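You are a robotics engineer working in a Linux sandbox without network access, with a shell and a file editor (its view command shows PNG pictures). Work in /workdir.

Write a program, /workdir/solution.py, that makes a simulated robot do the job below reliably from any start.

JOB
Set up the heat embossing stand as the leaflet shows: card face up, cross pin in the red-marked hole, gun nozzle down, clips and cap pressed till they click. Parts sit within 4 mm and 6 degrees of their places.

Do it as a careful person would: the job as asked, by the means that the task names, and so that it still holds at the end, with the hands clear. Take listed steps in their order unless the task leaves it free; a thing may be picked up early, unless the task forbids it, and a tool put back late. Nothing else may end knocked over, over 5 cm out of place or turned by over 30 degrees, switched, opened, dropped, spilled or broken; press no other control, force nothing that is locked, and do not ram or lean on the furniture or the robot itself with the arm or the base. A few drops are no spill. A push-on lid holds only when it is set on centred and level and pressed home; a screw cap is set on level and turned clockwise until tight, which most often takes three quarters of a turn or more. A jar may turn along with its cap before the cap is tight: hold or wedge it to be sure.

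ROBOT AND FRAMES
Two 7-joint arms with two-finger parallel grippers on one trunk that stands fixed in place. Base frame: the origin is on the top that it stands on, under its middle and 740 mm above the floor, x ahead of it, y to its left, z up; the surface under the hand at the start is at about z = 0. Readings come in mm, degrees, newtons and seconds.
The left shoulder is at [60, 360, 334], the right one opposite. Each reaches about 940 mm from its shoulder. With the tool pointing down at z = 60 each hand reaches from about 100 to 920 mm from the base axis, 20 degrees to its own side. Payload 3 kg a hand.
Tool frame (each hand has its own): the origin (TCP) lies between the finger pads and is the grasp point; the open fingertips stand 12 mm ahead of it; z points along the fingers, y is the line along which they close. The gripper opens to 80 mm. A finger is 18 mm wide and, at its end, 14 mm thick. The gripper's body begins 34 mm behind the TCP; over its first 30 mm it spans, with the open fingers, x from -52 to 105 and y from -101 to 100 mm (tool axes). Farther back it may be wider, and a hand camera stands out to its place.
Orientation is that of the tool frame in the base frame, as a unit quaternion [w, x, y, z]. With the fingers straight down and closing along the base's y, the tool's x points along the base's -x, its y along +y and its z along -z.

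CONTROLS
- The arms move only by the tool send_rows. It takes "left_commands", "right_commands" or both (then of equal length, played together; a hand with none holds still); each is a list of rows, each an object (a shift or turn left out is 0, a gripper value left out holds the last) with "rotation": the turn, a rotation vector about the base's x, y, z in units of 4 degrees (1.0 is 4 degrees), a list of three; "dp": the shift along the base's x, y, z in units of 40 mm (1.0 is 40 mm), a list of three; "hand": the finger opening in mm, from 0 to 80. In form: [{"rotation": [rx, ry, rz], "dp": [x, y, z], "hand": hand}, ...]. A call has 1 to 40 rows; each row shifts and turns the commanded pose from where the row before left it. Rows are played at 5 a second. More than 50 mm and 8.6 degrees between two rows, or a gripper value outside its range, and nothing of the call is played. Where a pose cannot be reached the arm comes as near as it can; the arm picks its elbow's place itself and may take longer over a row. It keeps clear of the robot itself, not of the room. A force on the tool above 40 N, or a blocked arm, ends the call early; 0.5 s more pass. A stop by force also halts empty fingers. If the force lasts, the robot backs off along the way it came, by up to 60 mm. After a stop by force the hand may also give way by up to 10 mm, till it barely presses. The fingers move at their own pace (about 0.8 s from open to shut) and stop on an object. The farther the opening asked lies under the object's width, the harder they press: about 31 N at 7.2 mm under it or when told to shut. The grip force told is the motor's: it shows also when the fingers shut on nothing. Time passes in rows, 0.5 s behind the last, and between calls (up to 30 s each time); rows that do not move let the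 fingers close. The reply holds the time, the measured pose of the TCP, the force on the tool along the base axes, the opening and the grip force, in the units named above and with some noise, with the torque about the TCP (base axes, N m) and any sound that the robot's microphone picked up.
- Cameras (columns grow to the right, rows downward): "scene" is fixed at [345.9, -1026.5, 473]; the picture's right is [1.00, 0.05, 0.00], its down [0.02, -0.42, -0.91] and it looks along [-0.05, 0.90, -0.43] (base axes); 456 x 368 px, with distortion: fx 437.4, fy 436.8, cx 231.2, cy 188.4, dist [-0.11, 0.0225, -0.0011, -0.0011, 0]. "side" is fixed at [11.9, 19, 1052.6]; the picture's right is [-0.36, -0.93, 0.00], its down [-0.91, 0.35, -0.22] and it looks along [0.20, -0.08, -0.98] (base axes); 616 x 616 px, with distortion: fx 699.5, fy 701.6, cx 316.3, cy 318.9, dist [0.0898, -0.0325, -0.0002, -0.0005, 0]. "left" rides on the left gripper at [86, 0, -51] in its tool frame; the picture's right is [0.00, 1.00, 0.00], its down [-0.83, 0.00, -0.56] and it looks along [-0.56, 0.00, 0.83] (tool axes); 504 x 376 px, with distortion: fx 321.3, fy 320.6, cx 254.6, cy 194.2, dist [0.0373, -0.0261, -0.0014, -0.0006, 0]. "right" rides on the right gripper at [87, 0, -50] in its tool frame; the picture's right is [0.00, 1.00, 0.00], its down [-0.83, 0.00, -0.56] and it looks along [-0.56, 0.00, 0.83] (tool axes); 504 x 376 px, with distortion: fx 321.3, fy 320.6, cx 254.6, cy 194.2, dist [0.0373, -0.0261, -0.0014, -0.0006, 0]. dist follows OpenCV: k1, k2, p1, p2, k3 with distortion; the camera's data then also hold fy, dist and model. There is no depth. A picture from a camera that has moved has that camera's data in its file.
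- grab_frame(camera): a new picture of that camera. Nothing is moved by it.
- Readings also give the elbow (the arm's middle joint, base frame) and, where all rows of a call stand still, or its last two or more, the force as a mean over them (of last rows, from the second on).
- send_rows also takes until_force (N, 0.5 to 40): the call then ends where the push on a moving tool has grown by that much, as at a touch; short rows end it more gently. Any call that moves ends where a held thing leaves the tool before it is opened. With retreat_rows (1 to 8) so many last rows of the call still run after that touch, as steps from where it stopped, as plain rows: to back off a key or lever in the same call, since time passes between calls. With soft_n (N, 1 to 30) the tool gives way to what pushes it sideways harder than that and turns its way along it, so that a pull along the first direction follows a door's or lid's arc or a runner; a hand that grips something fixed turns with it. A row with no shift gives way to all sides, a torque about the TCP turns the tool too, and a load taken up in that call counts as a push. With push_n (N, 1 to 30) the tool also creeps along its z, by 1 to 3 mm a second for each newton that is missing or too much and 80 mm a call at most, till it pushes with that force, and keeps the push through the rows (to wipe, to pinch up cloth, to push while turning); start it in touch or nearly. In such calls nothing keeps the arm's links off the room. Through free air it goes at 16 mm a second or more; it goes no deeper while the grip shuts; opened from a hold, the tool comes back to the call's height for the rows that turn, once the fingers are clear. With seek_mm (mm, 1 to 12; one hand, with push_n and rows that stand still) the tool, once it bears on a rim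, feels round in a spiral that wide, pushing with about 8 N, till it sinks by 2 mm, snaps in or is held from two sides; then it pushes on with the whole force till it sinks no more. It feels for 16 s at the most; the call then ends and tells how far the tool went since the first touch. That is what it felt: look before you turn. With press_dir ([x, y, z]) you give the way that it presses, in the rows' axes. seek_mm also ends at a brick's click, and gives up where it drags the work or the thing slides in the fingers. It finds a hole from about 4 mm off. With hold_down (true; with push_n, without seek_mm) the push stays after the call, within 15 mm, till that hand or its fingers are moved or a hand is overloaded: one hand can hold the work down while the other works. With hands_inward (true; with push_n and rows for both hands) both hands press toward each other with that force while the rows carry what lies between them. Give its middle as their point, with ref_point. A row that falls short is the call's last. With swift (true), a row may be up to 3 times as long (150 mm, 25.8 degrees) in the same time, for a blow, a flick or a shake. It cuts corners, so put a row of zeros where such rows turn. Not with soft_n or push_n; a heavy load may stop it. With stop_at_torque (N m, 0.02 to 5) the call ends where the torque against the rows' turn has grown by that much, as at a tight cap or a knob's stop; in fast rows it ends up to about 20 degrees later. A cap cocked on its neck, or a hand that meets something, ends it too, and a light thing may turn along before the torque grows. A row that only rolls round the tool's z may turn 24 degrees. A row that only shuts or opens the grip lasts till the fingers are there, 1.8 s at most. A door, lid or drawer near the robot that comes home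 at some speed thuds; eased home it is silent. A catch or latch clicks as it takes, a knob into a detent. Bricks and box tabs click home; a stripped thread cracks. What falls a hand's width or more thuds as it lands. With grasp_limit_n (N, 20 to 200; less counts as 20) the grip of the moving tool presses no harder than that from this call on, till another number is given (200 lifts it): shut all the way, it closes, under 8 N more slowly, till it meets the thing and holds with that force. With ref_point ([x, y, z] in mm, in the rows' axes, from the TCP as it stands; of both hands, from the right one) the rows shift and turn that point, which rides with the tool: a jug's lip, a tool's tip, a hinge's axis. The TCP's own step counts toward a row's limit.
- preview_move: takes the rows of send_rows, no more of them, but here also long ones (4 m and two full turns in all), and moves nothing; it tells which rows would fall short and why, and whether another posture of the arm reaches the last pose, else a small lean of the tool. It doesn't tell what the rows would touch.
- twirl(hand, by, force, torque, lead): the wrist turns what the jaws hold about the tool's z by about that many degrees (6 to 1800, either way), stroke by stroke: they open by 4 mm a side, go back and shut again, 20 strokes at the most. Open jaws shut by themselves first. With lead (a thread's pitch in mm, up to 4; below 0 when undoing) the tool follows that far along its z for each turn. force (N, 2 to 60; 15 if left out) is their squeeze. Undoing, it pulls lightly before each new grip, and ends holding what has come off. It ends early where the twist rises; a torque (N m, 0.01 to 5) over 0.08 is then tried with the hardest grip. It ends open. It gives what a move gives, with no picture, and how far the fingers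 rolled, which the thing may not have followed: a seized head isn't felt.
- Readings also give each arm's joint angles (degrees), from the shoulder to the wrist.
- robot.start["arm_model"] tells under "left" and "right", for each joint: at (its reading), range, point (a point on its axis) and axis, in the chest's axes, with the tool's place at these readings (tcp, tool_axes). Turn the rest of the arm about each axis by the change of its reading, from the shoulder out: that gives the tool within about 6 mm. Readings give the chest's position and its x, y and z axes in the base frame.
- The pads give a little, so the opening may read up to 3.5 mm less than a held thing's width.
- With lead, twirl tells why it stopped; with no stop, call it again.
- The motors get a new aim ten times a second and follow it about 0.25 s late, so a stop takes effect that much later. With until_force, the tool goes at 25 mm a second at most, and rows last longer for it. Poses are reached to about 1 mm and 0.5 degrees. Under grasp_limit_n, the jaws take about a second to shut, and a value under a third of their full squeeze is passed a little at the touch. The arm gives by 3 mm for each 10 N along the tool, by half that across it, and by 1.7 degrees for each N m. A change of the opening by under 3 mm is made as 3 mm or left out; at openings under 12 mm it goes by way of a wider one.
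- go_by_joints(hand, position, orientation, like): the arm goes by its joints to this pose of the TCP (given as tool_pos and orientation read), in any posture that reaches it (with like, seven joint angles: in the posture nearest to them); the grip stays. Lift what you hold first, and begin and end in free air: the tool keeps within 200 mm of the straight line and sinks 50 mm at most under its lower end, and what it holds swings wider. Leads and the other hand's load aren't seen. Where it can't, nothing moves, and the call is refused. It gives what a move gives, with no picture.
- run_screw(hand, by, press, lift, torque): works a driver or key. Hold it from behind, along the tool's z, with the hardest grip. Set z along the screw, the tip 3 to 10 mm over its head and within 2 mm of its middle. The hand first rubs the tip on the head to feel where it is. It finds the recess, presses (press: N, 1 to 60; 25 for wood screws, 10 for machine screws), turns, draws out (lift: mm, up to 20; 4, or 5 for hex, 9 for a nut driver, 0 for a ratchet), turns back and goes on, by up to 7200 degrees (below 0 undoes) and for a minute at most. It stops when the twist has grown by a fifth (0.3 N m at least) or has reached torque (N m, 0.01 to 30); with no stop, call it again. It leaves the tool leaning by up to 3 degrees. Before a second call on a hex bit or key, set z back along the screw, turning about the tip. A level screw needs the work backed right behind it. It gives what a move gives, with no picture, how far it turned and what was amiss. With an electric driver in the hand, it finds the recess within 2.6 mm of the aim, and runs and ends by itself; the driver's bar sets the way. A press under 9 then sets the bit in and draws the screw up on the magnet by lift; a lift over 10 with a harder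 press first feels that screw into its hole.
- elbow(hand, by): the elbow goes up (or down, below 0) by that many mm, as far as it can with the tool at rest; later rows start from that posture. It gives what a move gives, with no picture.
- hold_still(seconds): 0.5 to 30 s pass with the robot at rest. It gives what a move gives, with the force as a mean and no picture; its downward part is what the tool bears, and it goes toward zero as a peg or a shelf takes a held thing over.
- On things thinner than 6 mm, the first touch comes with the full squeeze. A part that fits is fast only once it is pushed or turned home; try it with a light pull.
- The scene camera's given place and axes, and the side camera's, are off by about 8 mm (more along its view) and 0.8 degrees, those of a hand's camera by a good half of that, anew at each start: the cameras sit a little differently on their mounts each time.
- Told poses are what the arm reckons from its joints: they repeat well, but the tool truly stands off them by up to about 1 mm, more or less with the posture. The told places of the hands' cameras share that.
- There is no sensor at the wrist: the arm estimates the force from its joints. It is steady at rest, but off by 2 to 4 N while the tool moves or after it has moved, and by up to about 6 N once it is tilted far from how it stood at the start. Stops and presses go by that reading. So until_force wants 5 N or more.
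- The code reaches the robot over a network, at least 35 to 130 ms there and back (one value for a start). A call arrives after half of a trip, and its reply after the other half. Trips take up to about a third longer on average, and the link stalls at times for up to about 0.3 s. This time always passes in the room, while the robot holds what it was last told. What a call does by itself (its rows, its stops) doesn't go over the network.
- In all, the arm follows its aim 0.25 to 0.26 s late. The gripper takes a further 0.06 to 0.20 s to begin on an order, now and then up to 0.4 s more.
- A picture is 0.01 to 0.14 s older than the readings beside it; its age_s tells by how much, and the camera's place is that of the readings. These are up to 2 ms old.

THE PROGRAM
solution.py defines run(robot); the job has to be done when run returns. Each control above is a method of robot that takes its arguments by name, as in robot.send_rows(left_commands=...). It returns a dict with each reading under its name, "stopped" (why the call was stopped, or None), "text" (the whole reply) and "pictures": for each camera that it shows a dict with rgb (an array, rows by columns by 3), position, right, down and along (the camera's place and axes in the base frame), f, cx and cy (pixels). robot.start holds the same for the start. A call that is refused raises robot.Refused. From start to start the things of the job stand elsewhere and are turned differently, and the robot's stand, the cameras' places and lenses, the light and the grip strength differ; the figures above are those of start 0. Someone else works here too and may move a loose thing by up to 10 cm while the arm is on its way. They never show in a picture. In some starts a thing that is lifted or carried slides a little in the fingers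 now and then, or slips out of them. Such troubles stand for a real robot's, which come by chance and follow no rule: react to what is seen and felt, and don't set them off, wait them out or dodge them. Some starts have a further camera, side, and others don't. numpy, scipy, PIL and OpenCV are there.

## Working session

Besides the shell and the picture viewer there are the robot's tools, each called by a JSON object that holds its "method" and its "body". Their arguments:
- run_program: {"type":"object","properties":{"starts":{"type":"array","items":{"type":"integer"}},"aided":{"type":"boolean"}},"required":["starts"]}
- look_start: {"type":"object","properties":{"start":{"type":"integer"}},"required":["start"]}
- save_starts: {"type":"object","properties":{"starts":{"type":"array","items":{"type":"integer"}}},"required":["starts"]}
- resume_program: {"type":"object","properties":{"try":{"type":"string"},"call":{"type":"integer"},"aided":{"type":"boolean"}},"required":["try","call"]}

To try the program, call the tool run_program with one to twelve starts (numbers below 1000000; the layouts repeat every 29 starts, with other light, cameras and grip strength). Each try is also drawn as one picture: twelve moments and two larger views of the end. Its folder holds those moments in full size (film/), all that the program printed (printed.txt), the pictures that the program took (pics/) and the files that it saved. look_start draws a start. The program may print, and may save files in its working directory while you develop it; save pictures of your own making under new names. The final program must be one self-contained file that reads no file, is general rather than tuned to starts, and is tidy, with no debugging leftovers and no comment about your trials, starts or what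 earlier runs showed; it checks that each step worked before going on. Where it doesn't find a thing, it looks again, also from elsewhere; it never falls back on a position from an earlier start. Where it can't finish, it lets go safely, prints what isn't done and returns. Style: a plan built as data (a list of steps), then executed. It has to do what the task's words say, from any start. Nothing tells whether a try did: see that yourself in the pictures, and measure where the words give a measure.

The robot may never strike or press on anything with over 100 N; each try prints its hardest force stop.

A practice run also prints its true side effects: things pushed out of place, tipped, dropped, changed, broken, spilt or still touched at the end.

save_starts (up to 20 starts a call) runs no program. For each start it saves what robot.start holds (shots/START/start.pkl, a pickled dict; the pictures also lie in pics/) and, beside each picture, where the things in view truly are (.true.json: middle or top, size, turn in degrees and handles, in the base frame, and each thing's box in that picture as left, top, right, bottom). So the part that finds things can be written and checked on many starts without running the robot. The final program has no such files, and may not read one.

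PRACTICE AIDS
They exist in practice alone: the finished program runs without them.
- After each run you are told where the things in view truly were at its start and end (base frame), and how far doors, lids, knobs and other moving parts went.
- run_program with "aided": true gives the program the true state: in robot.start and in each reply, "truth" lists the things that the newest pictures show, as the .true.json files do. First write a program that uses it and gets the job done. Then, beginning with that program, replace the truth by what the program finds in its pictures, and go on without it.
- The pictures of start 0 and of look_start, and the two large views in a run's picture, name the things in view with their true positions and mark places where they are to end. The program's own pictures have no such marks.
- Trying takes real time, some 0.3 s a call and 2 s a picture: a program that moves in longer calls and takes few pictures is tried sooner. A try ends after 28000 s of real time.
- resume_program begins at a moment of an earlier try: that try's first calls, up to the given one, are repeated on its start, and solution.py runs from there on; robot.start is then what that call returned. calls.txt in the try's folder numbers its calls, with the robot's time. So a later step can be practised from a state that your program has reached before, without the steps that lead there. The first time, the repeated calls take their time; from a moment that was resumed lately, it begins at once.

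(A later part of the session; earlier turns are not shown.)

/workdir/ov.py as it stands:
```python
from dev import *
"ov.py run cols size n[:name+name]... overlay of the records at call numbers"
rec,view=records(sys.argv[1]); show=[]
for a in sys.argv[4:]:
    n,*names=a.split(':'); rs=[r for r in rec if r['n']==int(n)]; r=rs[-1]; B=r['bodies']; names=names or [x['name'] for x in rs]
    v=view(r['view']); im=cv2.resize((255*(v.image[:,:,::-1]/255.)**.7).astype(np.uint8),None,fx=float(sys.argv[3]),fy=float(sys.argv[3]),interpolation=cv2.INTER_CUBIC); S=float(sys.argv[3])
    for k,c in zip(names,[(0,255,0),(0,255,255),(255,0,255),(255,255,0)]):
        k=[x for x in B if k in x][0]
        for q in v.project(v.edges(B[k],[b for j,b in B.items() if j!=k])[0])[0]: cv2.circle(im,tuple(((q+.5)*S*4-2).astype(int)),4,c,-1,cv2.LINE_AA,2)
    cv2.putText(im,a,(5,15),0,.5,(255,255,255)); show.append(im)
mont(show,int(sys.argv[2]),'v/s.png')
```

```bash
cd /workdir && ls runs | tail -4; for d in $(ls -d runs/* | tail -4); do echo == $d; grep -E 'PRINT|EXC|STOPPED|cpu|STAGE|fall short' $d/log.txt | cut -c1-200 | head -30; done
```

```text
020_start0
020_start1
020_start2
020_start3
== runs/020_start0
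[162 251] preview_move left hand would fall short = row 3, 4 (row 3: the arm would meet the other arm; short by 6.0 mm and 0.0 degrees; another posture of the arm reaches the last pose)
[164 251] preview_move left hand would fall short = row 3, 4 (row 3: the arm would meet the other arm; short by 6.0 mm and 0.0 degrees; another posture of the arm reaches the last pose)
[165 251] preview_move left hand would fall short = row 1 (row 1: the arm would meet the other arm; short by 5.0 mm and 5.0 degrees; no clear posture reaches the last pose from here; it does with the 
[166 251] preview_move left hand would fall short = row 3, 4, 5, 6, 16, 17, 18, 19, 20 (row 3: the arm would meet the other arm; short by 4.0 mm and 0.0 degrees; no clear posture reaches the last pose
[167 251] preview_move left hand would fall short = row 3, 4, 5, 6, 7, 8, 9, 10, 11, 12, 13, 14, 15, 16, 17, 18, 19, 20, 21, 22 (row 3: the arm would meet the other arm; short by 4.0 mm and 0.0 degree
[191 289] leg silver pot left [122. -130. 16.] tilt 4 cam -2 -> [458. 104. 26.] tilt 4 cam 180 STAGE 1.0s
[196 297] leg silver pot left [122. -130. 17.] tilt 4 cam -2 -> [458. 104. 26.] tilt 4 cam 180 STAGE 1.1s
[213 324] PRINT Trying again, as the left hand has no free path.
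[213 324] PRINT Trying again, as the left hand has no free path.
[213 324] PRINT Trying again, as the left hand has no free path.
[213 324] PRINT Trying again, as the left hand has no free path.
[213 324] PRINT Trying again, as the left hand has no free path.
[213 324] PRINT Trying again, as the left hand has no free path.
[213 324] PRINT Trying again, as the left hand has no free path.
[213 324] PRINT Stopping, as the silver pot could not be brought to its place.
[213 324] PRINT Not done: stand the silver pot in its ring; stand the column in its socket; push the pin through the red-marked hole; lower the holder down the column onto the pin; press the cap on th
[214 332] cpu 66 elbow 475.9
== runs/020_start1
[174 270] PRINT Trying again, as the copper pot is not where it was.
[178 277] PRINT Trying again, as the left arm fell short.
[182 284] PRINT Trying again, as the left arm fell short.
[186 292] PRINT Trying again, as the left arm fell short.
[190 299] PRINT Trying again, as the left arm fell short.
[194 307] PRINT Trying again, as the left arm fell short.
[198 314] PRINT Trying again, as the left arm fell short.
[202 322] PRINT Trying again, as the left arm fell short.
[202 322] PRINT Stopping, as the copper pot could not be brought to its place.
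[202 322] PRINT Not done: stand the copper pot in its ring; stand the silver pot in its ring; stand the column in its socket; push the pin through the red-marked hole; lower the holder down the column
[203 326] cpu 55 elbow 480.9
== runs/020_start2
[118 184] preview_move right hand would fall short = row 1 (row 1: the arm would meet the other arm; short by 5.0 mm and 4.0 degrees; another posture of the arm reaches the last pose)
[119 184] preview_move right hand would fall short = row 3, 4, 5 (row 3: the arm would meet the other arm; short by 1.0 mm and 3.0 degrees; another posture of the arm reaches the last pose)
[120 184] preview_move right hand would fall short = row 20, 21 (row 20: the arm would meet the robot's body; short by 40.0 mm and 0.0 degrees; no clear posture reaches the last pose from here; it doe
[121 184] preview_move right hand would fall short = row 29, 30, 31, 32, 33, 34, 35, 36, 37 (row 29: the arm would meet the other arm; short by 14.0 mm and 0.0 degrees; another posture of the arm reac
[122 184] preview_move right hand would fall short = row 17, 18, 19, 20, 21 (row 17: the arm would meet the other arm; short by 19.0 mm and 0.0 degrees; no clear posture reaches the last pose from her
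[123 184] preview_move right hand would fall short = row 4, 5, 6, 7 (row 4: the arm would meet the other arm; short by 1.0 mm and 5.0 degrees; another posture of the arm reaches the last pose)
[129 192] preview_move right hand would fall short = row 23, 24, 25, 26, 27, 28, 29, 30, 31, 32, 33 (row 23: the arm would meet the other arm; short by 21.0 mm and 0.0 degrees; another posture of the 
[131 192] preview_move right hand would fall short = row 17, 18 (row 17: the arm would meet the other arm; short by 23.0 mm and 0.0 degrees; another posture of the arm reaches the last pose)
[133 192] preview_move right hand would fall short = row 17, 18 (row 17: the arm would meet the other arm; short by 10.0 mm and 0.0 degrees; another posture of the arm reaches the last pose)
[155 220] PRINT Trying again, as the right arm fell short.
[157 220] preview_move right hand would fall short = row 5 (row 5: the arm would meet the other arm; short by 6.0 mm and 0.0 degrees; another posture of the arm reaches the last pose)
[159 220] preview_move right hand would fall short = row 5 (row 5: the arm would meet the other arm; short by 6.0 mm and 0.0 degrees; another posture of the arm reaches the last pose)
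[161 220] preview_move right hand would fall short = row 5, 6 (row 5: the arm would meet the other arm; short by 26.0 mm and 0.0 degrees; another posture of the arm reaches the last pose)
[163 220] preview_move right hand would fall short = row 5, 6 (row 5: the arm would meet the other arm; short by 26.0 mm and 0.0 degrees; another posture of the arm reaches the last pose)
[165 220] preview_move right hand would fall short = row 5 (row 5: the arm would meet the other arm; short by 6.0 mm and 0.0 degrees; another posture of the arm reaches the last pose)
[167 220] preview_move right hand would fall short = row 5 (row 5: the arm would meet the other arm; short by 6.0 mm and 0.0 degrees; another posture of the arm reaches the last pose)
[168 220] preview_move right hand would fall short = row 1, 2, 3, 4, 5, 6, 7, 8, 9, 10, 11, 12, 13, 14, 15, 16 (row 1: the arm would meet the other arm; short by 42.0 mm and 0.0 degrees; no clear post
[170 220] preview_move right hand would fall short = row 5, 6 (row 5: the arm would meet the other arm; short by 26.0 mm and 0.0 degrees; another posture of the arm reaches the last pose)
[172 220] preview_move right hand would fall short = row 5, 6 (row 5: the arm would meet the other arm; short by 26.0 mm and 0.0 degrees; another posture of the arm reaches the last pose)
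[173 220] preview_move right hand would fall short = row 1, 2, 3, 4, 5, 6, 7, 8, 20, 21, 22, 23, 24, 25, 26, 27, 28, 29, 30, 31, 32, 33, 34, 35, 36, 37, 38, 39 (row 1: the arm would meet the other arm
[174 220] preview_move right hand would fall short = row 1, 2, 3, 4, 5, 6, 7, 8, 9, 10, 11, 12, 13, 14, 15, 16, 17, 18, 19, 20, 21, 22, 23, 24, 35 (row 1: the arm would meet the other arm; short by 42
[176 220] preview_move right hand would fall short = row 5 (row 5: the arm would meet the other arm; short by 6.0 mm and 0.0 degrees; another posture of the arm reaches the last pose)
[178 220] preview_move right hand would fall short = row 5 (row 5: the arm would meet the other arm; short by 6.0 mm and 0.0 degrees; another posture of the arm reaches the last pose)
[180 220] preview_move right hand would fall short = row 5 (row 5: the arm would meet the other arm; short by 6.0 mm and 0.0 degrees; another posture of the arm reaches the last pose)
[180 220] PRINT Trying again, as no arm reaches the second clip and its place.
[182 220] preview_move right hand would fall short = row 5 (row 5: the arm would meet the other arm; short by 6.0 mm and 0.0 degrees; another posture of the arm reaches the last pose)
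[183 220] preview_move right hand would fall short = row 1, 2, 3, 4, 5, 6, 7, 8, 9, 10, 11, 12, 13, 14, 15, 16, 17, 18, 19, 20, 21, 31 (row 1: the arm would meet the other arm; short by 38.0 mm and 0.
[299 371] leg pin left [404. -308. 26.] tilt 5 cam 90 -> [494. 185. 26.] tilt 5 cam 90 STAGE 1.6s
[304 377] leg pin left [404. -309. 26.] tilt 5 cam 90 -> [494. 185. 27.] tilt 5 cam 90 STAGE 1.6s
[319 399] leg pin left [492. 185. 23.] tilt 0 cam 89 -> [494. 185. 26.] tilt 5 cam 90 STAGE 1.7s
== runs/020_start3
[193 280] STOPPED stopped in row 5 (left hand): the held thing left the tool; the commanded pose is now the measured one
[195 283] PRINT Trying again, as the copper pot has left the fingers.
[270 380] leg pin left [405. -309. 26.] tilt 5 cam 89 -> [497. 185. 26.] tilt 5 cam 90 STAGE 1.6s
[276 392] leg pin left [406. -308. 27.] tilt 5 cam 90 -> [497. 185. 27.] tilt 5 cam 90 STAGE 1.5s
[293 416] leg pin left [492. 183. 23.] tilt 0 cam 90 -> [497. 185. 26.] tilt 5 cam 90 STAGE 1.7s
[298 421] leg pin left [492. 183. 23.] tilt 0 cam 90 -> [497. 185. 26.] tilt 5 cam 90 STAGE 1.6s
[316 442] leg pin left [497. 183. 23.] tilt 3 cam 89 -> [496. 185. 24.] tilt 5 cam 90 STAGE 1.5s
[321 446] leg pin left [497. 184. 23.] tilt 0 cam 90 -> [496. 185. 24.] tilt 5 cam 90 STAGE 1.4s
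[341 468] leg pin left [495. 185. 23.] tilt 0 cam 89 -> [497. 185. 26.] tilt 5 cam 90 STAGE 1.4s
[346 472] leg pin left [495. 185. 23.] tilt 0 cam 89 -> [497. 185. 26.] tilt 5 cam 90 STAGE 1.4s
[526 732] PRINT Trying again, as the cap is held up 9 mm short of its place.
[655 913] PRINT Trying again, as the cap is held up 9 mm short of its place.
[795 1104] PRINT Trying again, as the cap is held up 9 mm short of its place.
[926 1285] PRINT Trying again, as the cap is held up 9 mm short of its place.
[1049 1460] PRINT Trying again, as the cap is held up 9 mm short of its place.
[1181 1643] PRINT Trying again, as the cap is held up 9 mm short of its place.
[1186 1646] PRINT Trying again, as the cap is not where it was.
[1195 1664] PRINT Trying again, as the right hand has no free path.
[1195 1664] PRINT Stopping, as the cap could not be brought to its place.
[1195 1664] PRINT Not done: press the cap on the column; hang the gun nozzle down in the holder's ring
[1196 1670] cpu 123 elbow 404.9
```

```bash
cd /workdir && awk -F'[][ ]' '$2>=360 && $2<=450' runs/020_start3/log.txt | cut -c1-260 | grep -v settle | head -60; n=$(grep -m1 'load cap' runs/020_start3/log.txt | awk -F'[][ ]' '{print $2}'); m=$(grep -m1 'refine cap' runs/020_start3/log.txt | awk -F'[][ ]' '{print $2}');  h=$(grep -m1 'confirm holder' runs/020_start3/log.txt | awk -F'[][ ]' '{print $2}'); python3 ov.py 020_start3 3 1.2 $h:holder:column:pin $m:cap $n:cap:column:holder
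```

```text
[361 490] feel touch [1.2 -0.1 3.3] F [-0.1, 1.1, 0.6] gap 16.2
[361 490] short 1.3
[365 494] refine pin e[-1.2 0.7 -0.8] lean 90.0/91 0.50 1
[365 494] leg pin left [499. 182. 26.] tilt 26 cam 94 -> [477. -94. 118.] tilt 30 cam 97 0.4s
[370 498] refine pin e[-1.4 -0.2 -1.7] lean 90.0/91 0.42 2
[370 498] leg pin left [500. 181. 25.] tilt 26 cam 94 -> [477. -94. 118.] tilt 30 cam 97 0.3s
[377 505] shut 16.6 [7. 31. 20. 128. -46. 47. -21.] [450. 25. 41. -40.]
[380 510] load pin e[2.1 -0.5 -2.2] lean 90.2/91 0.70
[380 510] track base e[1.8 0. -0.7] lean 0.0/0 yaw 0.1/-90 0.68 | column e[1.2 0.2 -0.4] lean 0.0/0 yaw 0.3/-90 0.69 |
[383 519] short 0.1
[387 523] track base e[2. 0.2 -0.7] lean 0.0/0 yaw 0.1/-90 0.63 | column e[1.4 -0.7 -0.4] lean 0.0/0 yaw 0.3/-90 0.58 |
[387 523] refine pin e[1.4 -0.1 0. ] lean 94.8/93 0.81 1
[387 523] confirm pin e[1.7 -0. -0.9] lean 89.8/93 0.75
[387 523] leg holder right [385. 95. 26.] tilt 20 cam -0 -> [449. -65. 129.] tilt 20 cam 0 0.1s
[393 534] refine holder e[0.1 -0.2 -0. ] lean 0.0/0 yaw 0.0/-90 0.73 13
[393 534] leg holder right [385. 95. 26.] tilt 20 cam 0 -> [449. -65. 129.] tilt 20 cam 0 0.1s
[399 541] shut 13.3 [37. 35. 16. 123. -70. 26. -65.] [451. 26. 13. -103.]
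[402 545] load holder e[-0.5 -0.4 0.2] lean 1.3/1 yaw 0.6/-89 0.67
[402 545] track base e[-0.1 0.1 -0.7] lean 0.0/0 yaw 0.1/-90 0.62 | column e[-0.4 -0.7 -0.4] lean 0.0/0 yaw 0.2/-90 0.77 |
[405 555] short -0.9
[409 560] track base e[-0.2 0. -0.8] lean 0.0/0 yaw 0.2/-90 0.63 | column e[1.7 -0.8 -0.5] lean 0.0/1 yaw 0.3/-90 0.18 |
[409 560] refine holder e[-0.8 -0.6 -1.1] lean 2.0/3 yaw -0.4/-90 0.70 1
[409 560] confirm holder e[-0.2 -0.6 0.4] lean 2.6/3 yaw -0.1/-90 0.69
[409 560] leg cap right [222. 11. 23.] tilt 10 cam -90 -> [479. -65. 187.] tilt 10 cam -90 0.6s
[414 566] refine cap e[1.1 -0.8 -0. ] lean 0.0/0 0.75 13
[414 566] leg cap right [222. 11. 23.] tilt 10 cam -90 -> [479. -65. 187.] tilt 10 cam -90 0.5s
[420 573] shut 26.3 [38. 24. 24. 145. -34. 26. 3.] [364. 5. 23. -19.]
[423 577] load cap e[0.2 -1.4 -0.7] lean 0.3/2 0.67
[423 577] track base e[0.8 0.1 -1.1] lean 0.0/0 yaw -0.2/-90 0.54 | holder e[0.1 -0.8 0. ] lean 2.8/3 yaw -0.3/-90 0.76 | column e[2.7 -1.2 -0.8] lean 0.0/1 yaw -0.2/-90 0.16 |
[425 580] feel touch [0.6 0.6 10.6] F [1.3, -0.2, 0.8] gap 26.3
[426 585] wiggle [480.5 -64.5 195.8] [0.9, -1.6, 4.2]
[427 586] feel touch [0.2 -0.2 10.6] F [1.1, 1.3, -1.5] gap 26.3
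[427 586] short 8.6
[430 588] load cap e[0.2 -2. -0.2] lean 0.5/2 0.71
[430 588] track base e[1. -0. -1.4] lean 0.0/0 yaw -0.2/-90 0.54 | holder e[0.7 -1. -0.3] lean 3.1/3 yaw -0.2/-90 0.77 | column e[3.7 -1.3 -1.1] lean 0.0/2 yaw -0.2/-90 0.25 |
[433 592] feel touch [0.8 0.6 10.6] F [0.7, -0.5, 0.3] gap 26.3
[434 597] wiggle [480.9 -64.7 195.7] [1.1, -1.1, 2.7]
[435 598] feel touch [-0.1 -0.1 10.6] F [1.3, 1.0, 0.5] gap 26.3
[435 598] short 8.6
[438 600] load cap e[-0.1 -1.1 -0.4] lean 0.5/2 0.68
[438 600] track base e[0.8 0.1 -1.6] lean 0.0/0 yaw -0.1/-90 0.50 | holder e[0.3 -0.8 -0.4] lean 3.0/3 yaw -0.1/-90 0.79 | column e[3.5 -0.1 -1.2] lean 0.0/2 yaw -0.0/-90 0.21 |
[445 608] feel touch [0.5 0.4 11. ] F [0.8, 1.1, 0.3] gap 26.3
[446 612] wiggle [479.3 -62.9 195.9] [2.1, -0.8, 3.4]
[447 614] feel touch [0.4 -0.1 11. ] F [1.4, -1.1, 0.9] gap 26.3
[447 614] short 9.0
[450 615] load cap e[0.3 -1.3 -0.5] lean 0.4/2 0.65
[450 615] track base e[0.8 0.2 -1.8] lean 0.0/0 yaw -0.2/-90 0.52 | holder e[0.3 -0.7 -0.6] lean 3.0/3 yaw -0.1/-90 0.79 | column e[3.5 -0.1 -1.5] lean 0.0/2 yaw -0.1/-90 0.21 |
```

```bash
cd /workdir && wc -l src/*.py && cat src/a_geometry.py src/b_shapes.py
```

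```text
  282 src/a_geometry.py
  134 src/b_shapes.py
  275 src/c_vision.py
  115 src/d_finding.py
  170 src/e_arm.py
  167 src/f_scene.py
  165 src/g_planning.py
  255 src/h_skills.py
   81 src/i_plan.py
 1644 total
"""Set up the heat embossing stand as its leaflet shows.

Every part is described by a few prisms. The hand cameras find it by its colour and measure it by
fitting the edges of those prisms; the same prisms serve to plan grips and paths that touch nothing
else. Lengths are in mm, angles in degrees, forces in N; poses are 4 x 4 matrices in the base frame.
"""
import itertools
from dataclasses import dataclass, field, replace
from functools import cache, cached_property

import cv2
import numpy as np
from scipy.spatial.transform import Rotation

X, Y, Z = np.eye(3)


class Trouble(Exception):
    """A step did not work; the text says what was seen or felt."""


# ---------------------------------------------------------------- poses

def unit(vectors):
    return vectors / np.maximum(np.linalg.norm(vectors, axis=-1, keepdims=True), 1e-9)


def dot(a, b):
    return (a * b).sum(-1)


def frame(rotation, position):
    pose = np.eye(4)
    pose[:3, :3], pose[:3, 3] = rotation, position
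    return pose


def shift(vector):
    return frame(np.eye(3), vector)


def turn(vector, about=(0, 0, 0)):
    """The turn by a rotation vector about a point."""
    rotation = Rotation.from_rotvec(np.radians(vector)).as_matrix()
    return frame(rotation, about - rotation @ about)


def inverse(pose):
    return frame(pose[:3, :3].T, -pose[:3, 3] @ pose[:3, :3])


def carry(pose, points):
    """Points of a frame as seen from outside it; for a stack of poses, once for each."""
    points = np.asarray(points)
    offset = pose[..., :3, 3] if points.ndim == 1 else pose[..., None, :3, 3]
    return points @ np.swapaxes(pose[..., :3, :3], -1, -2) + offset


def turn_between(start, end):
    return np.degrees(Rotation.from_matrix(end[:3, :3] @ start[:3, :3].T).as_rotvec())


def angle(a, b):
    return np.degrees(np.arccos(np.clip(dot(a, b), -1, 1)))


def swing(a, b):
    """The shortest rotation vector that takes direction a to direction b."""
    return unit(np.cross(a, b) + 1e-7 * Y) * angle(a, b)


def distance(a, b):
    return np.linalg.norm(a - b, axis=-1)


# ---------------------------------------------------------------- shapes

@dataclass(eq=False)
class Prism:
    """A box (size along x, y) or a round body (diameter at foot, top) along its part's z."""
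    round: bool
    size: tuple
    heights: tuple
    paint: str = None
    at: tuple = (0, 0)
    bore: float = 0
    bevel: float = 0
    edges: str = "top foot side"

    @cached_property
    def middle(self):
        return np.array([*self.at, np.mean(self.heights)])

    @cached_property
    def half(self):
        across = [max(self.size)] * 2 if self.round else self.size
        return np.array([*across, np.ptp(self.heights)]) / 2

    def outline(self, share, step, bore=False):
        """Points and outward normals round the prism at a share of its height."""
        z = self.heights[0] + share * np.ptp(self.heights)
        a, b = np.array((self.bore, self.bore) if bore else self.size) / 2
        if self.round:
            radius = a + share * (b - a)
            turns = np.linspace(0, 2 * np.pi, max(10, int(6.3 * radius / step)), endpoint=False)
            normals = np.c_[np.cos(turns), np.sin(turns), 0 * turns]
            points = radius * normals
        else:
            points, normals = [], []
            for normal, along, out, half in ((X, Y, a, b), (Y, X, b, a)):
                count = int(2 * half / step) + 1
                run = (np.arange(count)[:, None] - (count - 1) / 2) * 2 * half / (count + 0.4)
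                for sign in (1, -1):
                    points.append(sign * out * normal + run * along)
                    normals.append(np.tile(sign * normal, (count, 1)))
            points, normals = np.vstack(points), np.vstack(normals)
        return points + [*self.at, z], -normals if bore else normals

    def skin(self, step):
        """Points all over the surface."""
        shares = np.linspace(0, 1, int(2 * self.half[2] / step) + 2)
        points = [self.outline(share, step)[0] for share in shares]
        inner = self.bore / 2 / self.half[0]
        count = int((1 - inner) * min(self.half[:2]) / step) + 1
        for share, scale in itertools.product((0, 1), (np.arange(count) + 0.5) / count):
            scale = inner + (1 - inner) * scale
            rim = self.outline(share, step / scale)[0]
            points.append(self.middle + (rim - self.middle) * [scale, scale, 1])
        return np.vstack(points)

    def contour(self, eye, step):
        """Points and tangents of the edges that may show, and whether each is an outline."""
        found = []
        for name, share, up in (("top", 1, Z), ("foot", 0, -Z)):
            for bore in {False, self.bore > 0} if name in self.edges else ():
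                points, normals = self.outline(share, step, bore)
                tangents, rays = np.cross(normals, up), eye - points
                outer = (dot(normals, rays) > 0) != (rays @ up > 0)
                if self.bevel and not bore:
                    bulge = unit(np.cross(tangents, rays))
                    bulge *= np.sign(dot(bulge, normals + up))[:, None]
                    bulge = np.where(outer[:, None], bulge, unit(normals + up))
                    points = points + self.bevel * (bulge - normals - up)
                keep = outer | (self.bevel < 1.2) | bore
                found.append((points[keep], tangents[keep], outer[keep]))
        if "side" in self.edges:
            height = 2 * self.half[2]
            count = int(height / step) + 1
            shares = 0.5 + ((np.arange(count)[:, None] + 0.5) / count - 0.5) * (0.9 - 2 * self.bevel / height)
            axis = np.array([*self.at, self.heights[0]]) + shares * height * Z
            eye = eye - [*self.at, self.heights[0]]
            if self.round:
                foot, slope = self.size[0] / 2, (self.size[1] - self.size[0]) / 2 / height
                share = (foot + slope * eye[2]) / max(np.hypot(*eye[:2]), 1e-6)
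                for sign in (1, -1) if abs(share) < 0.99 else ():
                    heading = np.arctan2(eye[1], eye[0]) + sign * np.arccos(share)
                    out = np.array([np.cos(heading), np.sin(heading), 0])
                    found.append((axis + (foot + slope * height * shares) * out,
                                  np.tile(unit(Z + slope * out), (count, 1)), np.full(count, True)))
            else:
                for signs in itertools.product((1, -1), repeat=2):
                    facing = eye[:2] * signs > self.half[:2]
                    found.append((axis + [*(self.half[:2] * signs), 0], np.tile(Z, (count, 1)),
                                  np.full(count, facing[0] != facing[1])))
        return found

    def crossing(self, starts, rays, half):
        """Where rays enter and leave an endless prism of this kind and half size."""
        if self.round:
            a, b = dot(rays, rays), dot(starts, rays)
            root = np.sqrt(np.maximum(b * b - a * (dot(starts, starts) - half[0] ** 2), 0))
            return (-b - root) / a, (-b + root) / a
        low, high = (-half - starts) / rays, (half - starts) / rays
        return np.minimum(low, high).max(1), np.maximum(low, high).min(1)

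    def hides(self, points, eye, grow):
        """Which of the points the prism, grown by so much, hides from the eye."""
        starts, rays = points - self.middle, eye - points + 1e-7
        half = self.half + grow - 0.35 * self.bevel
        if self.round:
            half[:2] -= np.ptp(self.size) / 2
        low, high = (-half[2] - starts[:, 2]) / rays[:, 2], (half[2] - starts[:, 2]) / rays[:, 2]
        enter, leave = self.crossing(starts[:, :2], rays[:, :2], half[:2])
        enter = np.maximum(np.maximum(enter, np.minimum(low, high)), 0)
        leave = np.minimum(np.minimum(leave, np.maximum(low, high)), 1)
        hidden = leave > enter
        if self.bore:
            low, high = self.crossing(starts[:, :2], rays[:, :2], np.full(2, self.bore / 2 - grow))
            hidden &= (low > enter) | (high < leave)
        return hidden

    def gap(self, points):
        """The distance of points from the prism, below zero within it."""
        over = np.abs(points - self.middle)
        if self.round:
            over = np.c_[np.hypot(over[:, 0], over[:, 1]), over[:, 2]] - self.half[1:]
        else:
            over = over - self.half
        return np.linalg.norm(np.maximum(over, 0), axis=1) + np.minimum(over.max(1), 0)


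def box(length, width, low, high, paint=None, **more):
    return Prism(False, (length, width), (low, high), paint, **more)


def tube(diameter, low, high, paint=None, top=None, **more):
    return Prism(True, (diameter, top or diameter), (low, high), paint, **more)


@dataclass(eq=False)
class Shape:
    prisms: list

    @cached_property
    def bounds(self):
        return (np.min([p.middle - p.half for p in self.prisms], 0),
                np.max([p.middle + p.half for p in self.prisms], 0))

    @cached_property
    def middle(self):
        return np.mean(self.bounds, 0)

    @cached_property
    def radius(self):
        return distance(*self.bounds) / 2

    @cached_property
    def step(self):
        return 1.5 + self.radius / 25

    @cached_property
    def skin(self):
        """Points on the surface and the paint at each."""
        skins = [(prism.skin(2 * self.step), prism.paint) for prism in self.prisms]
        return (np.vstack([points for points, _ in skins]),
                np.concatenate([[paint or ""] * len(points) for points, paint in skins]))

    def contour(self, eye):
        found = [edge for prism in self.prisms for edge in prism.contour(eye, self.step)]
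        return [np.concatenate(column) for column in zip(*found)]

    def hides(self, points, eye, grow):
        return np.any([prism.hides(points, eye, grow) for prism in self.prisms], 0)

    def gap(self, points):
        return np.min([prism.gap(points) for prism in self.prisms], 0)


@dataclass(eq=False)
class Body:
    """A shape at a pose."""
    shape: Shape
    pose: np.ndarray

    @property
    def middle(self):
        return carry(self.pose, self.shape.middle)

    @property
    def points(self):
        return carry(self.pose, self.shape.skin[0])

    def moved(self, motion):
        return Body(self.shape, motion @ self.pose)

    def hides(self, points, eye, grow):
        back = inverse(self.pose)
        return self.shape.hides(carry(back, points), carry(back, eye), grow)

    def gap(self, points):
        """The distance of points from the body, below zero within it."""
        return self.shape.gap(carry(inverse(self.pose), points))

    def close(self, points, reach):
        """The indices of the points that may lie within reach of the body."""
        middle, half = self.middle, np.abs(self.pose[:3, :3]) @ np.ptp(self.shape.bounds, axis=0) / 2 + reach
        found = np.flatnonzero(points[:, 2] < middle[2] + half[2])
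        for axis in (1, 0):
            found = found[np.abs(points[found, axis] - middle[axis]) < half[axis]]
        return found


# ---------------------------------------------------------------- the kit

PLATE = 14
RINGS = [(-50, -86), (0, -86), (50, -86)]
SEAT = (-28, 35)
STUDS = [(-28, -18), (-28, 88)]
SOCKET = (48, 35)
HOLES = [62, 87, 112]
POWDERS = ["gold", "copper", "silver"]
HOLDER_REACH = 76

BASE = Shape(
    [box(149.6, 229.2, 0, PLATE, "slate", bevel=0.8),
     box(32.6, 32.6, PLATE, 43, "slate", at=SOCKET, bore=20.8, edges="top side")]
    + [tube(42, PLATE, 21.8, at=ring, bore=33) for ring in RINGS]
    + [prism for stud in STUDS for prism in (
        box(39.7, 15.7, PLATE, 19, at=stud, edges="top"),
        tube(16, 19, 25, at=stud, edges="top"),
        tube(5.8, 25, 32, at=stud, edges="top"))]
    + [box(3, 12, PLATE, 17, at=(SEAT[0] + x, SEAT[1] + y), edges="top")
       for x in (-30.6, 30.6) for y in (-36, 36)])
TILE = Shape([box(56, 88, 0, 8, "white", bevel=0.8)])
CARD = Shape([box(54, 80, 0, 3, "black")])
CLIP = Shape([tube(34.2, 0, 3, "red", bevel=0.6), tube(18, 3, 18, "red", bevel=2.2, edges="top side")])
POTS = {powder: Shape([tube(32, 0, 27, powder, bevel=1.2, edges="foot side"),
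                       tube(34.2, 27, 37.4, "white", bevel=0.8),
                       tube(26.8, 37, 37.6, powder, edges="top")]) for powder in POWDERS}
COLUMN = Shape([box(19.8, 19.8, 0, 150, "steel"), tube(8, 150, 157.6, "steel", edges="top side")])
PIN = Shape([tube(18, 0, 16, "orange", bevel=0.95), tube(5.6, 16, 53, "steel", edges="side"),
             tube(5.6, 53, 56, top=2, edges="top")])
HOLDER = Shape([box(30.5, 30.5, 0, 32, "black", bore=20.6),
                box(36, 13.5, 0, 15.8, "black", at=(-32.5, 0), edges="top foot"),
                tube(54, 0, 15.8, "black", at=(-HOLDER_REACH, 0), bore=37.8)])
CAP = Shape([tube(28, 0, 8, "black", bevel=1.2, edges="foot"), tube(28, 2, 16, "black", bevel=3, edges="top side")])
GUN = Shape([tube(19, 0, 26, "steel", top=33.5, edges="foot side"),
             tube(37, 26, 44, "teal", edges="foot side"), tube(46, 44, 150, "teal"),
             tube(46, 150, 190, "black", bevel=7, edges="top side")])
BOARD = Shape([box(330, 780, 0, 9, "purple", edges="top")])
LEAFLET_FOOT = Shape([box(15, 420, 0, 1, "wood", at=(-7.5, 0)), box(15, 420, 0, 1, "white", at=(7.5, 0))])
LEAFLET = Shape([box(315, 440, -60, 4, at=(150, 0))])
LEAFLET_SLOPE = 61

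BLOCK = Shape([box(37, 37, 0, 22, "wood", bore=22)])
CHOCKS = Shape([box(6, 28, 0, 3, at=(11, 0)), box(10, 22, 0, 6.5, at=(44, 0))])
RAILS = Shape([box(150, 56, 0, 7, at=(115, 0))])
RIBS = Shape([box(46, 72, 0, 6)])

# ---------------------------------------------------------------- how the parts are gripped

DOWN = turn(180 * Y)
ROUND = range(0, 360, 10)


def grips(points, headings, tilts, backs=(0,)):
    """Tool poses in a part's frame, with their costs; in each list the earlier entries are the better."""
    return [(shift(point) @ turn(heading * Z) @ turn(tilt * Y) @ DOWN @ shift(-back * Z),
             0.25 * first + 0.3 * second + 0.015 * abs(abs(tilt) - tilts[0]))
            for first, point in enumerate(points) for second, back in enumerate(backs)
            for tilt in tilts for heading in headings]


def both_ways(*tilts):
    return [sign * tilt for tilt in tilts for sign in (1, -1)[:1 + (tilt != 0)]]


@dataclass(eq=False)
class Kind:
    """A sort of part: how it may rest and be gripped, the turns that leave it the same, its play in the stand."""
    shape: Shape
    leans: tuple
    width: float
    grips: list
    spins: tuple = (0,)
    squeeze: float = 200
    rest: Shape = None
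    play: tuple = None


def on_axis(*heights):
    return [(0, 0, height) for height in heights]


KINDS = {
    "gun": Kind(GUN, (90,), 46, grips(on_axis(105, 115, 95), [0], both_ways(*range(90, 54, -5)), (0, 3)),
                ROUND, rest=RAILS),
    "holder": Kind(HOLDER, (0,), 13.5, grips([(-31, 0, z) for z in (15, 17, 19)], [0, 180],
                                             both_ways(*range(0, 46, 5))), play=(0.5, 0.5, 0.5, 0.7, 2, 2)),
    "card": Kind(CARD, (0,), 54, grips([(0, y, 10.5) for y in (0, 12, -12)], [90, 270], [0], (0, 1.3)),
                 squeeze=20, rest=RIBS),
    "tile": Kind(TILE, (0,), 56, grips([(0, y, 13.7) for y in (0, 10, -10, 18, -18)], [90, 270],
                                       both_ways(0, 8, 16), (0, 1, 2)), (0, 180)),
    "column": Kind(COLUMN, (0, 90), 20, grips(on_axis(136), [0, 90, 180, 270], both_ways(*range(0, 91, 10))),
                   rest=BLOCK, play=(0.7, 0.7, 0.01, 0.01, 0.01, 1.5)),
    "pin": Kind(PIN, (90,), 18, grips(on_axis(8, 6), [0], [130, 137, 123, 116, 90, -90], (5, 6.5, 8, 9.5)),
                range(0, 360, 5), rest=CHOCKS),
    "clip": Kind(CLIP, (0,), 18, grips(on_axis(17, 19, 21), [0], both_ways(0, 10, 20, 30)), ROUND),
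    **{powder + " pot": Kind(POTS[powder], (0, 88), 34, grips(on_axis(31), [0], both_ways(*range(0, 85, 6))), ROUND)
       for powder in POWDERS},
    "cap": Kind(CAP, (0,), 28, grips(on_axis(14.5, 16.5, 18.5), [0], both_ways(0, 10, 20, 30)), ROUND)}

# ---------------------------------------------------------------- the robot and its room

SIDES = {"left": 1, "right": -1}
CAMERA = shift([86, 0, -50]) @ turn(-34.2 * Y) @ turn(90 * Z)
FINGERTIP = 12
PAD_CORNER = np.array([9.0, 9.35, 10.0])


def fingers(gap):
    """Both fingers in the tool frame."""
    return Shape([box(length, width, low, high, at=(0, side * (gap / 2 + out)))
                  for side in (1, -1) for length, width, out, low, high in (
                      (18, 14, 7, -7, FINGERTIP), (19, 13, 13.5, -20, -7), (21, 16, 18, -36, -20))])



PALM = Shape([box(48, 204, -60, -35), box(66, 204, -110, -60), box(28, 34, -86, -46, at=(-39, 0)),
              box(38, 28, -88, -48, at=(89, 0)), box(40, 20, -115, -74, at=(52, 0))])
WRIST = tube(110, -270, -110)
ROOM = [Body(Shape([prism]), np.eye(4)) for prism in (
    box(3000, 3000, -500, 0), box(1000, 3000, 0, 1000, at=(1245, 0)), box(3000, 1000, 0, 1000, at=(0, 1095)),
    tube(108, 0, 52), box(164, 62, 0, 102, at=(-9, 0)), box(122, 52, 0, 1000, at=(-50, 0)),
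    *(tube(150, 0, 420, at=(60, 360 * side)) for side in SIDES.values()))]


@cache
def hand_points(gap):
    """Points on the hand in the tool frame, and the room that each one needs."""
    tips = np.vstack([prism.skin(7) for prism in fingers(gap).prisms])
    palm = np.vstack([prism.skin(14) for prism in PALM.prisms])
    palm, wrist = palm[(palm[:, 2] > -90) & (PALM.gap(palm) > -1)], WRIST.skin(30)
    return (np.vstack([tips, palm, wrist]),
            np.r_[np.interp(tips[:, 2], (-20, FINGERTIP), (3, 1)), [6] * len(palm), [12] * len(wrist)])
```

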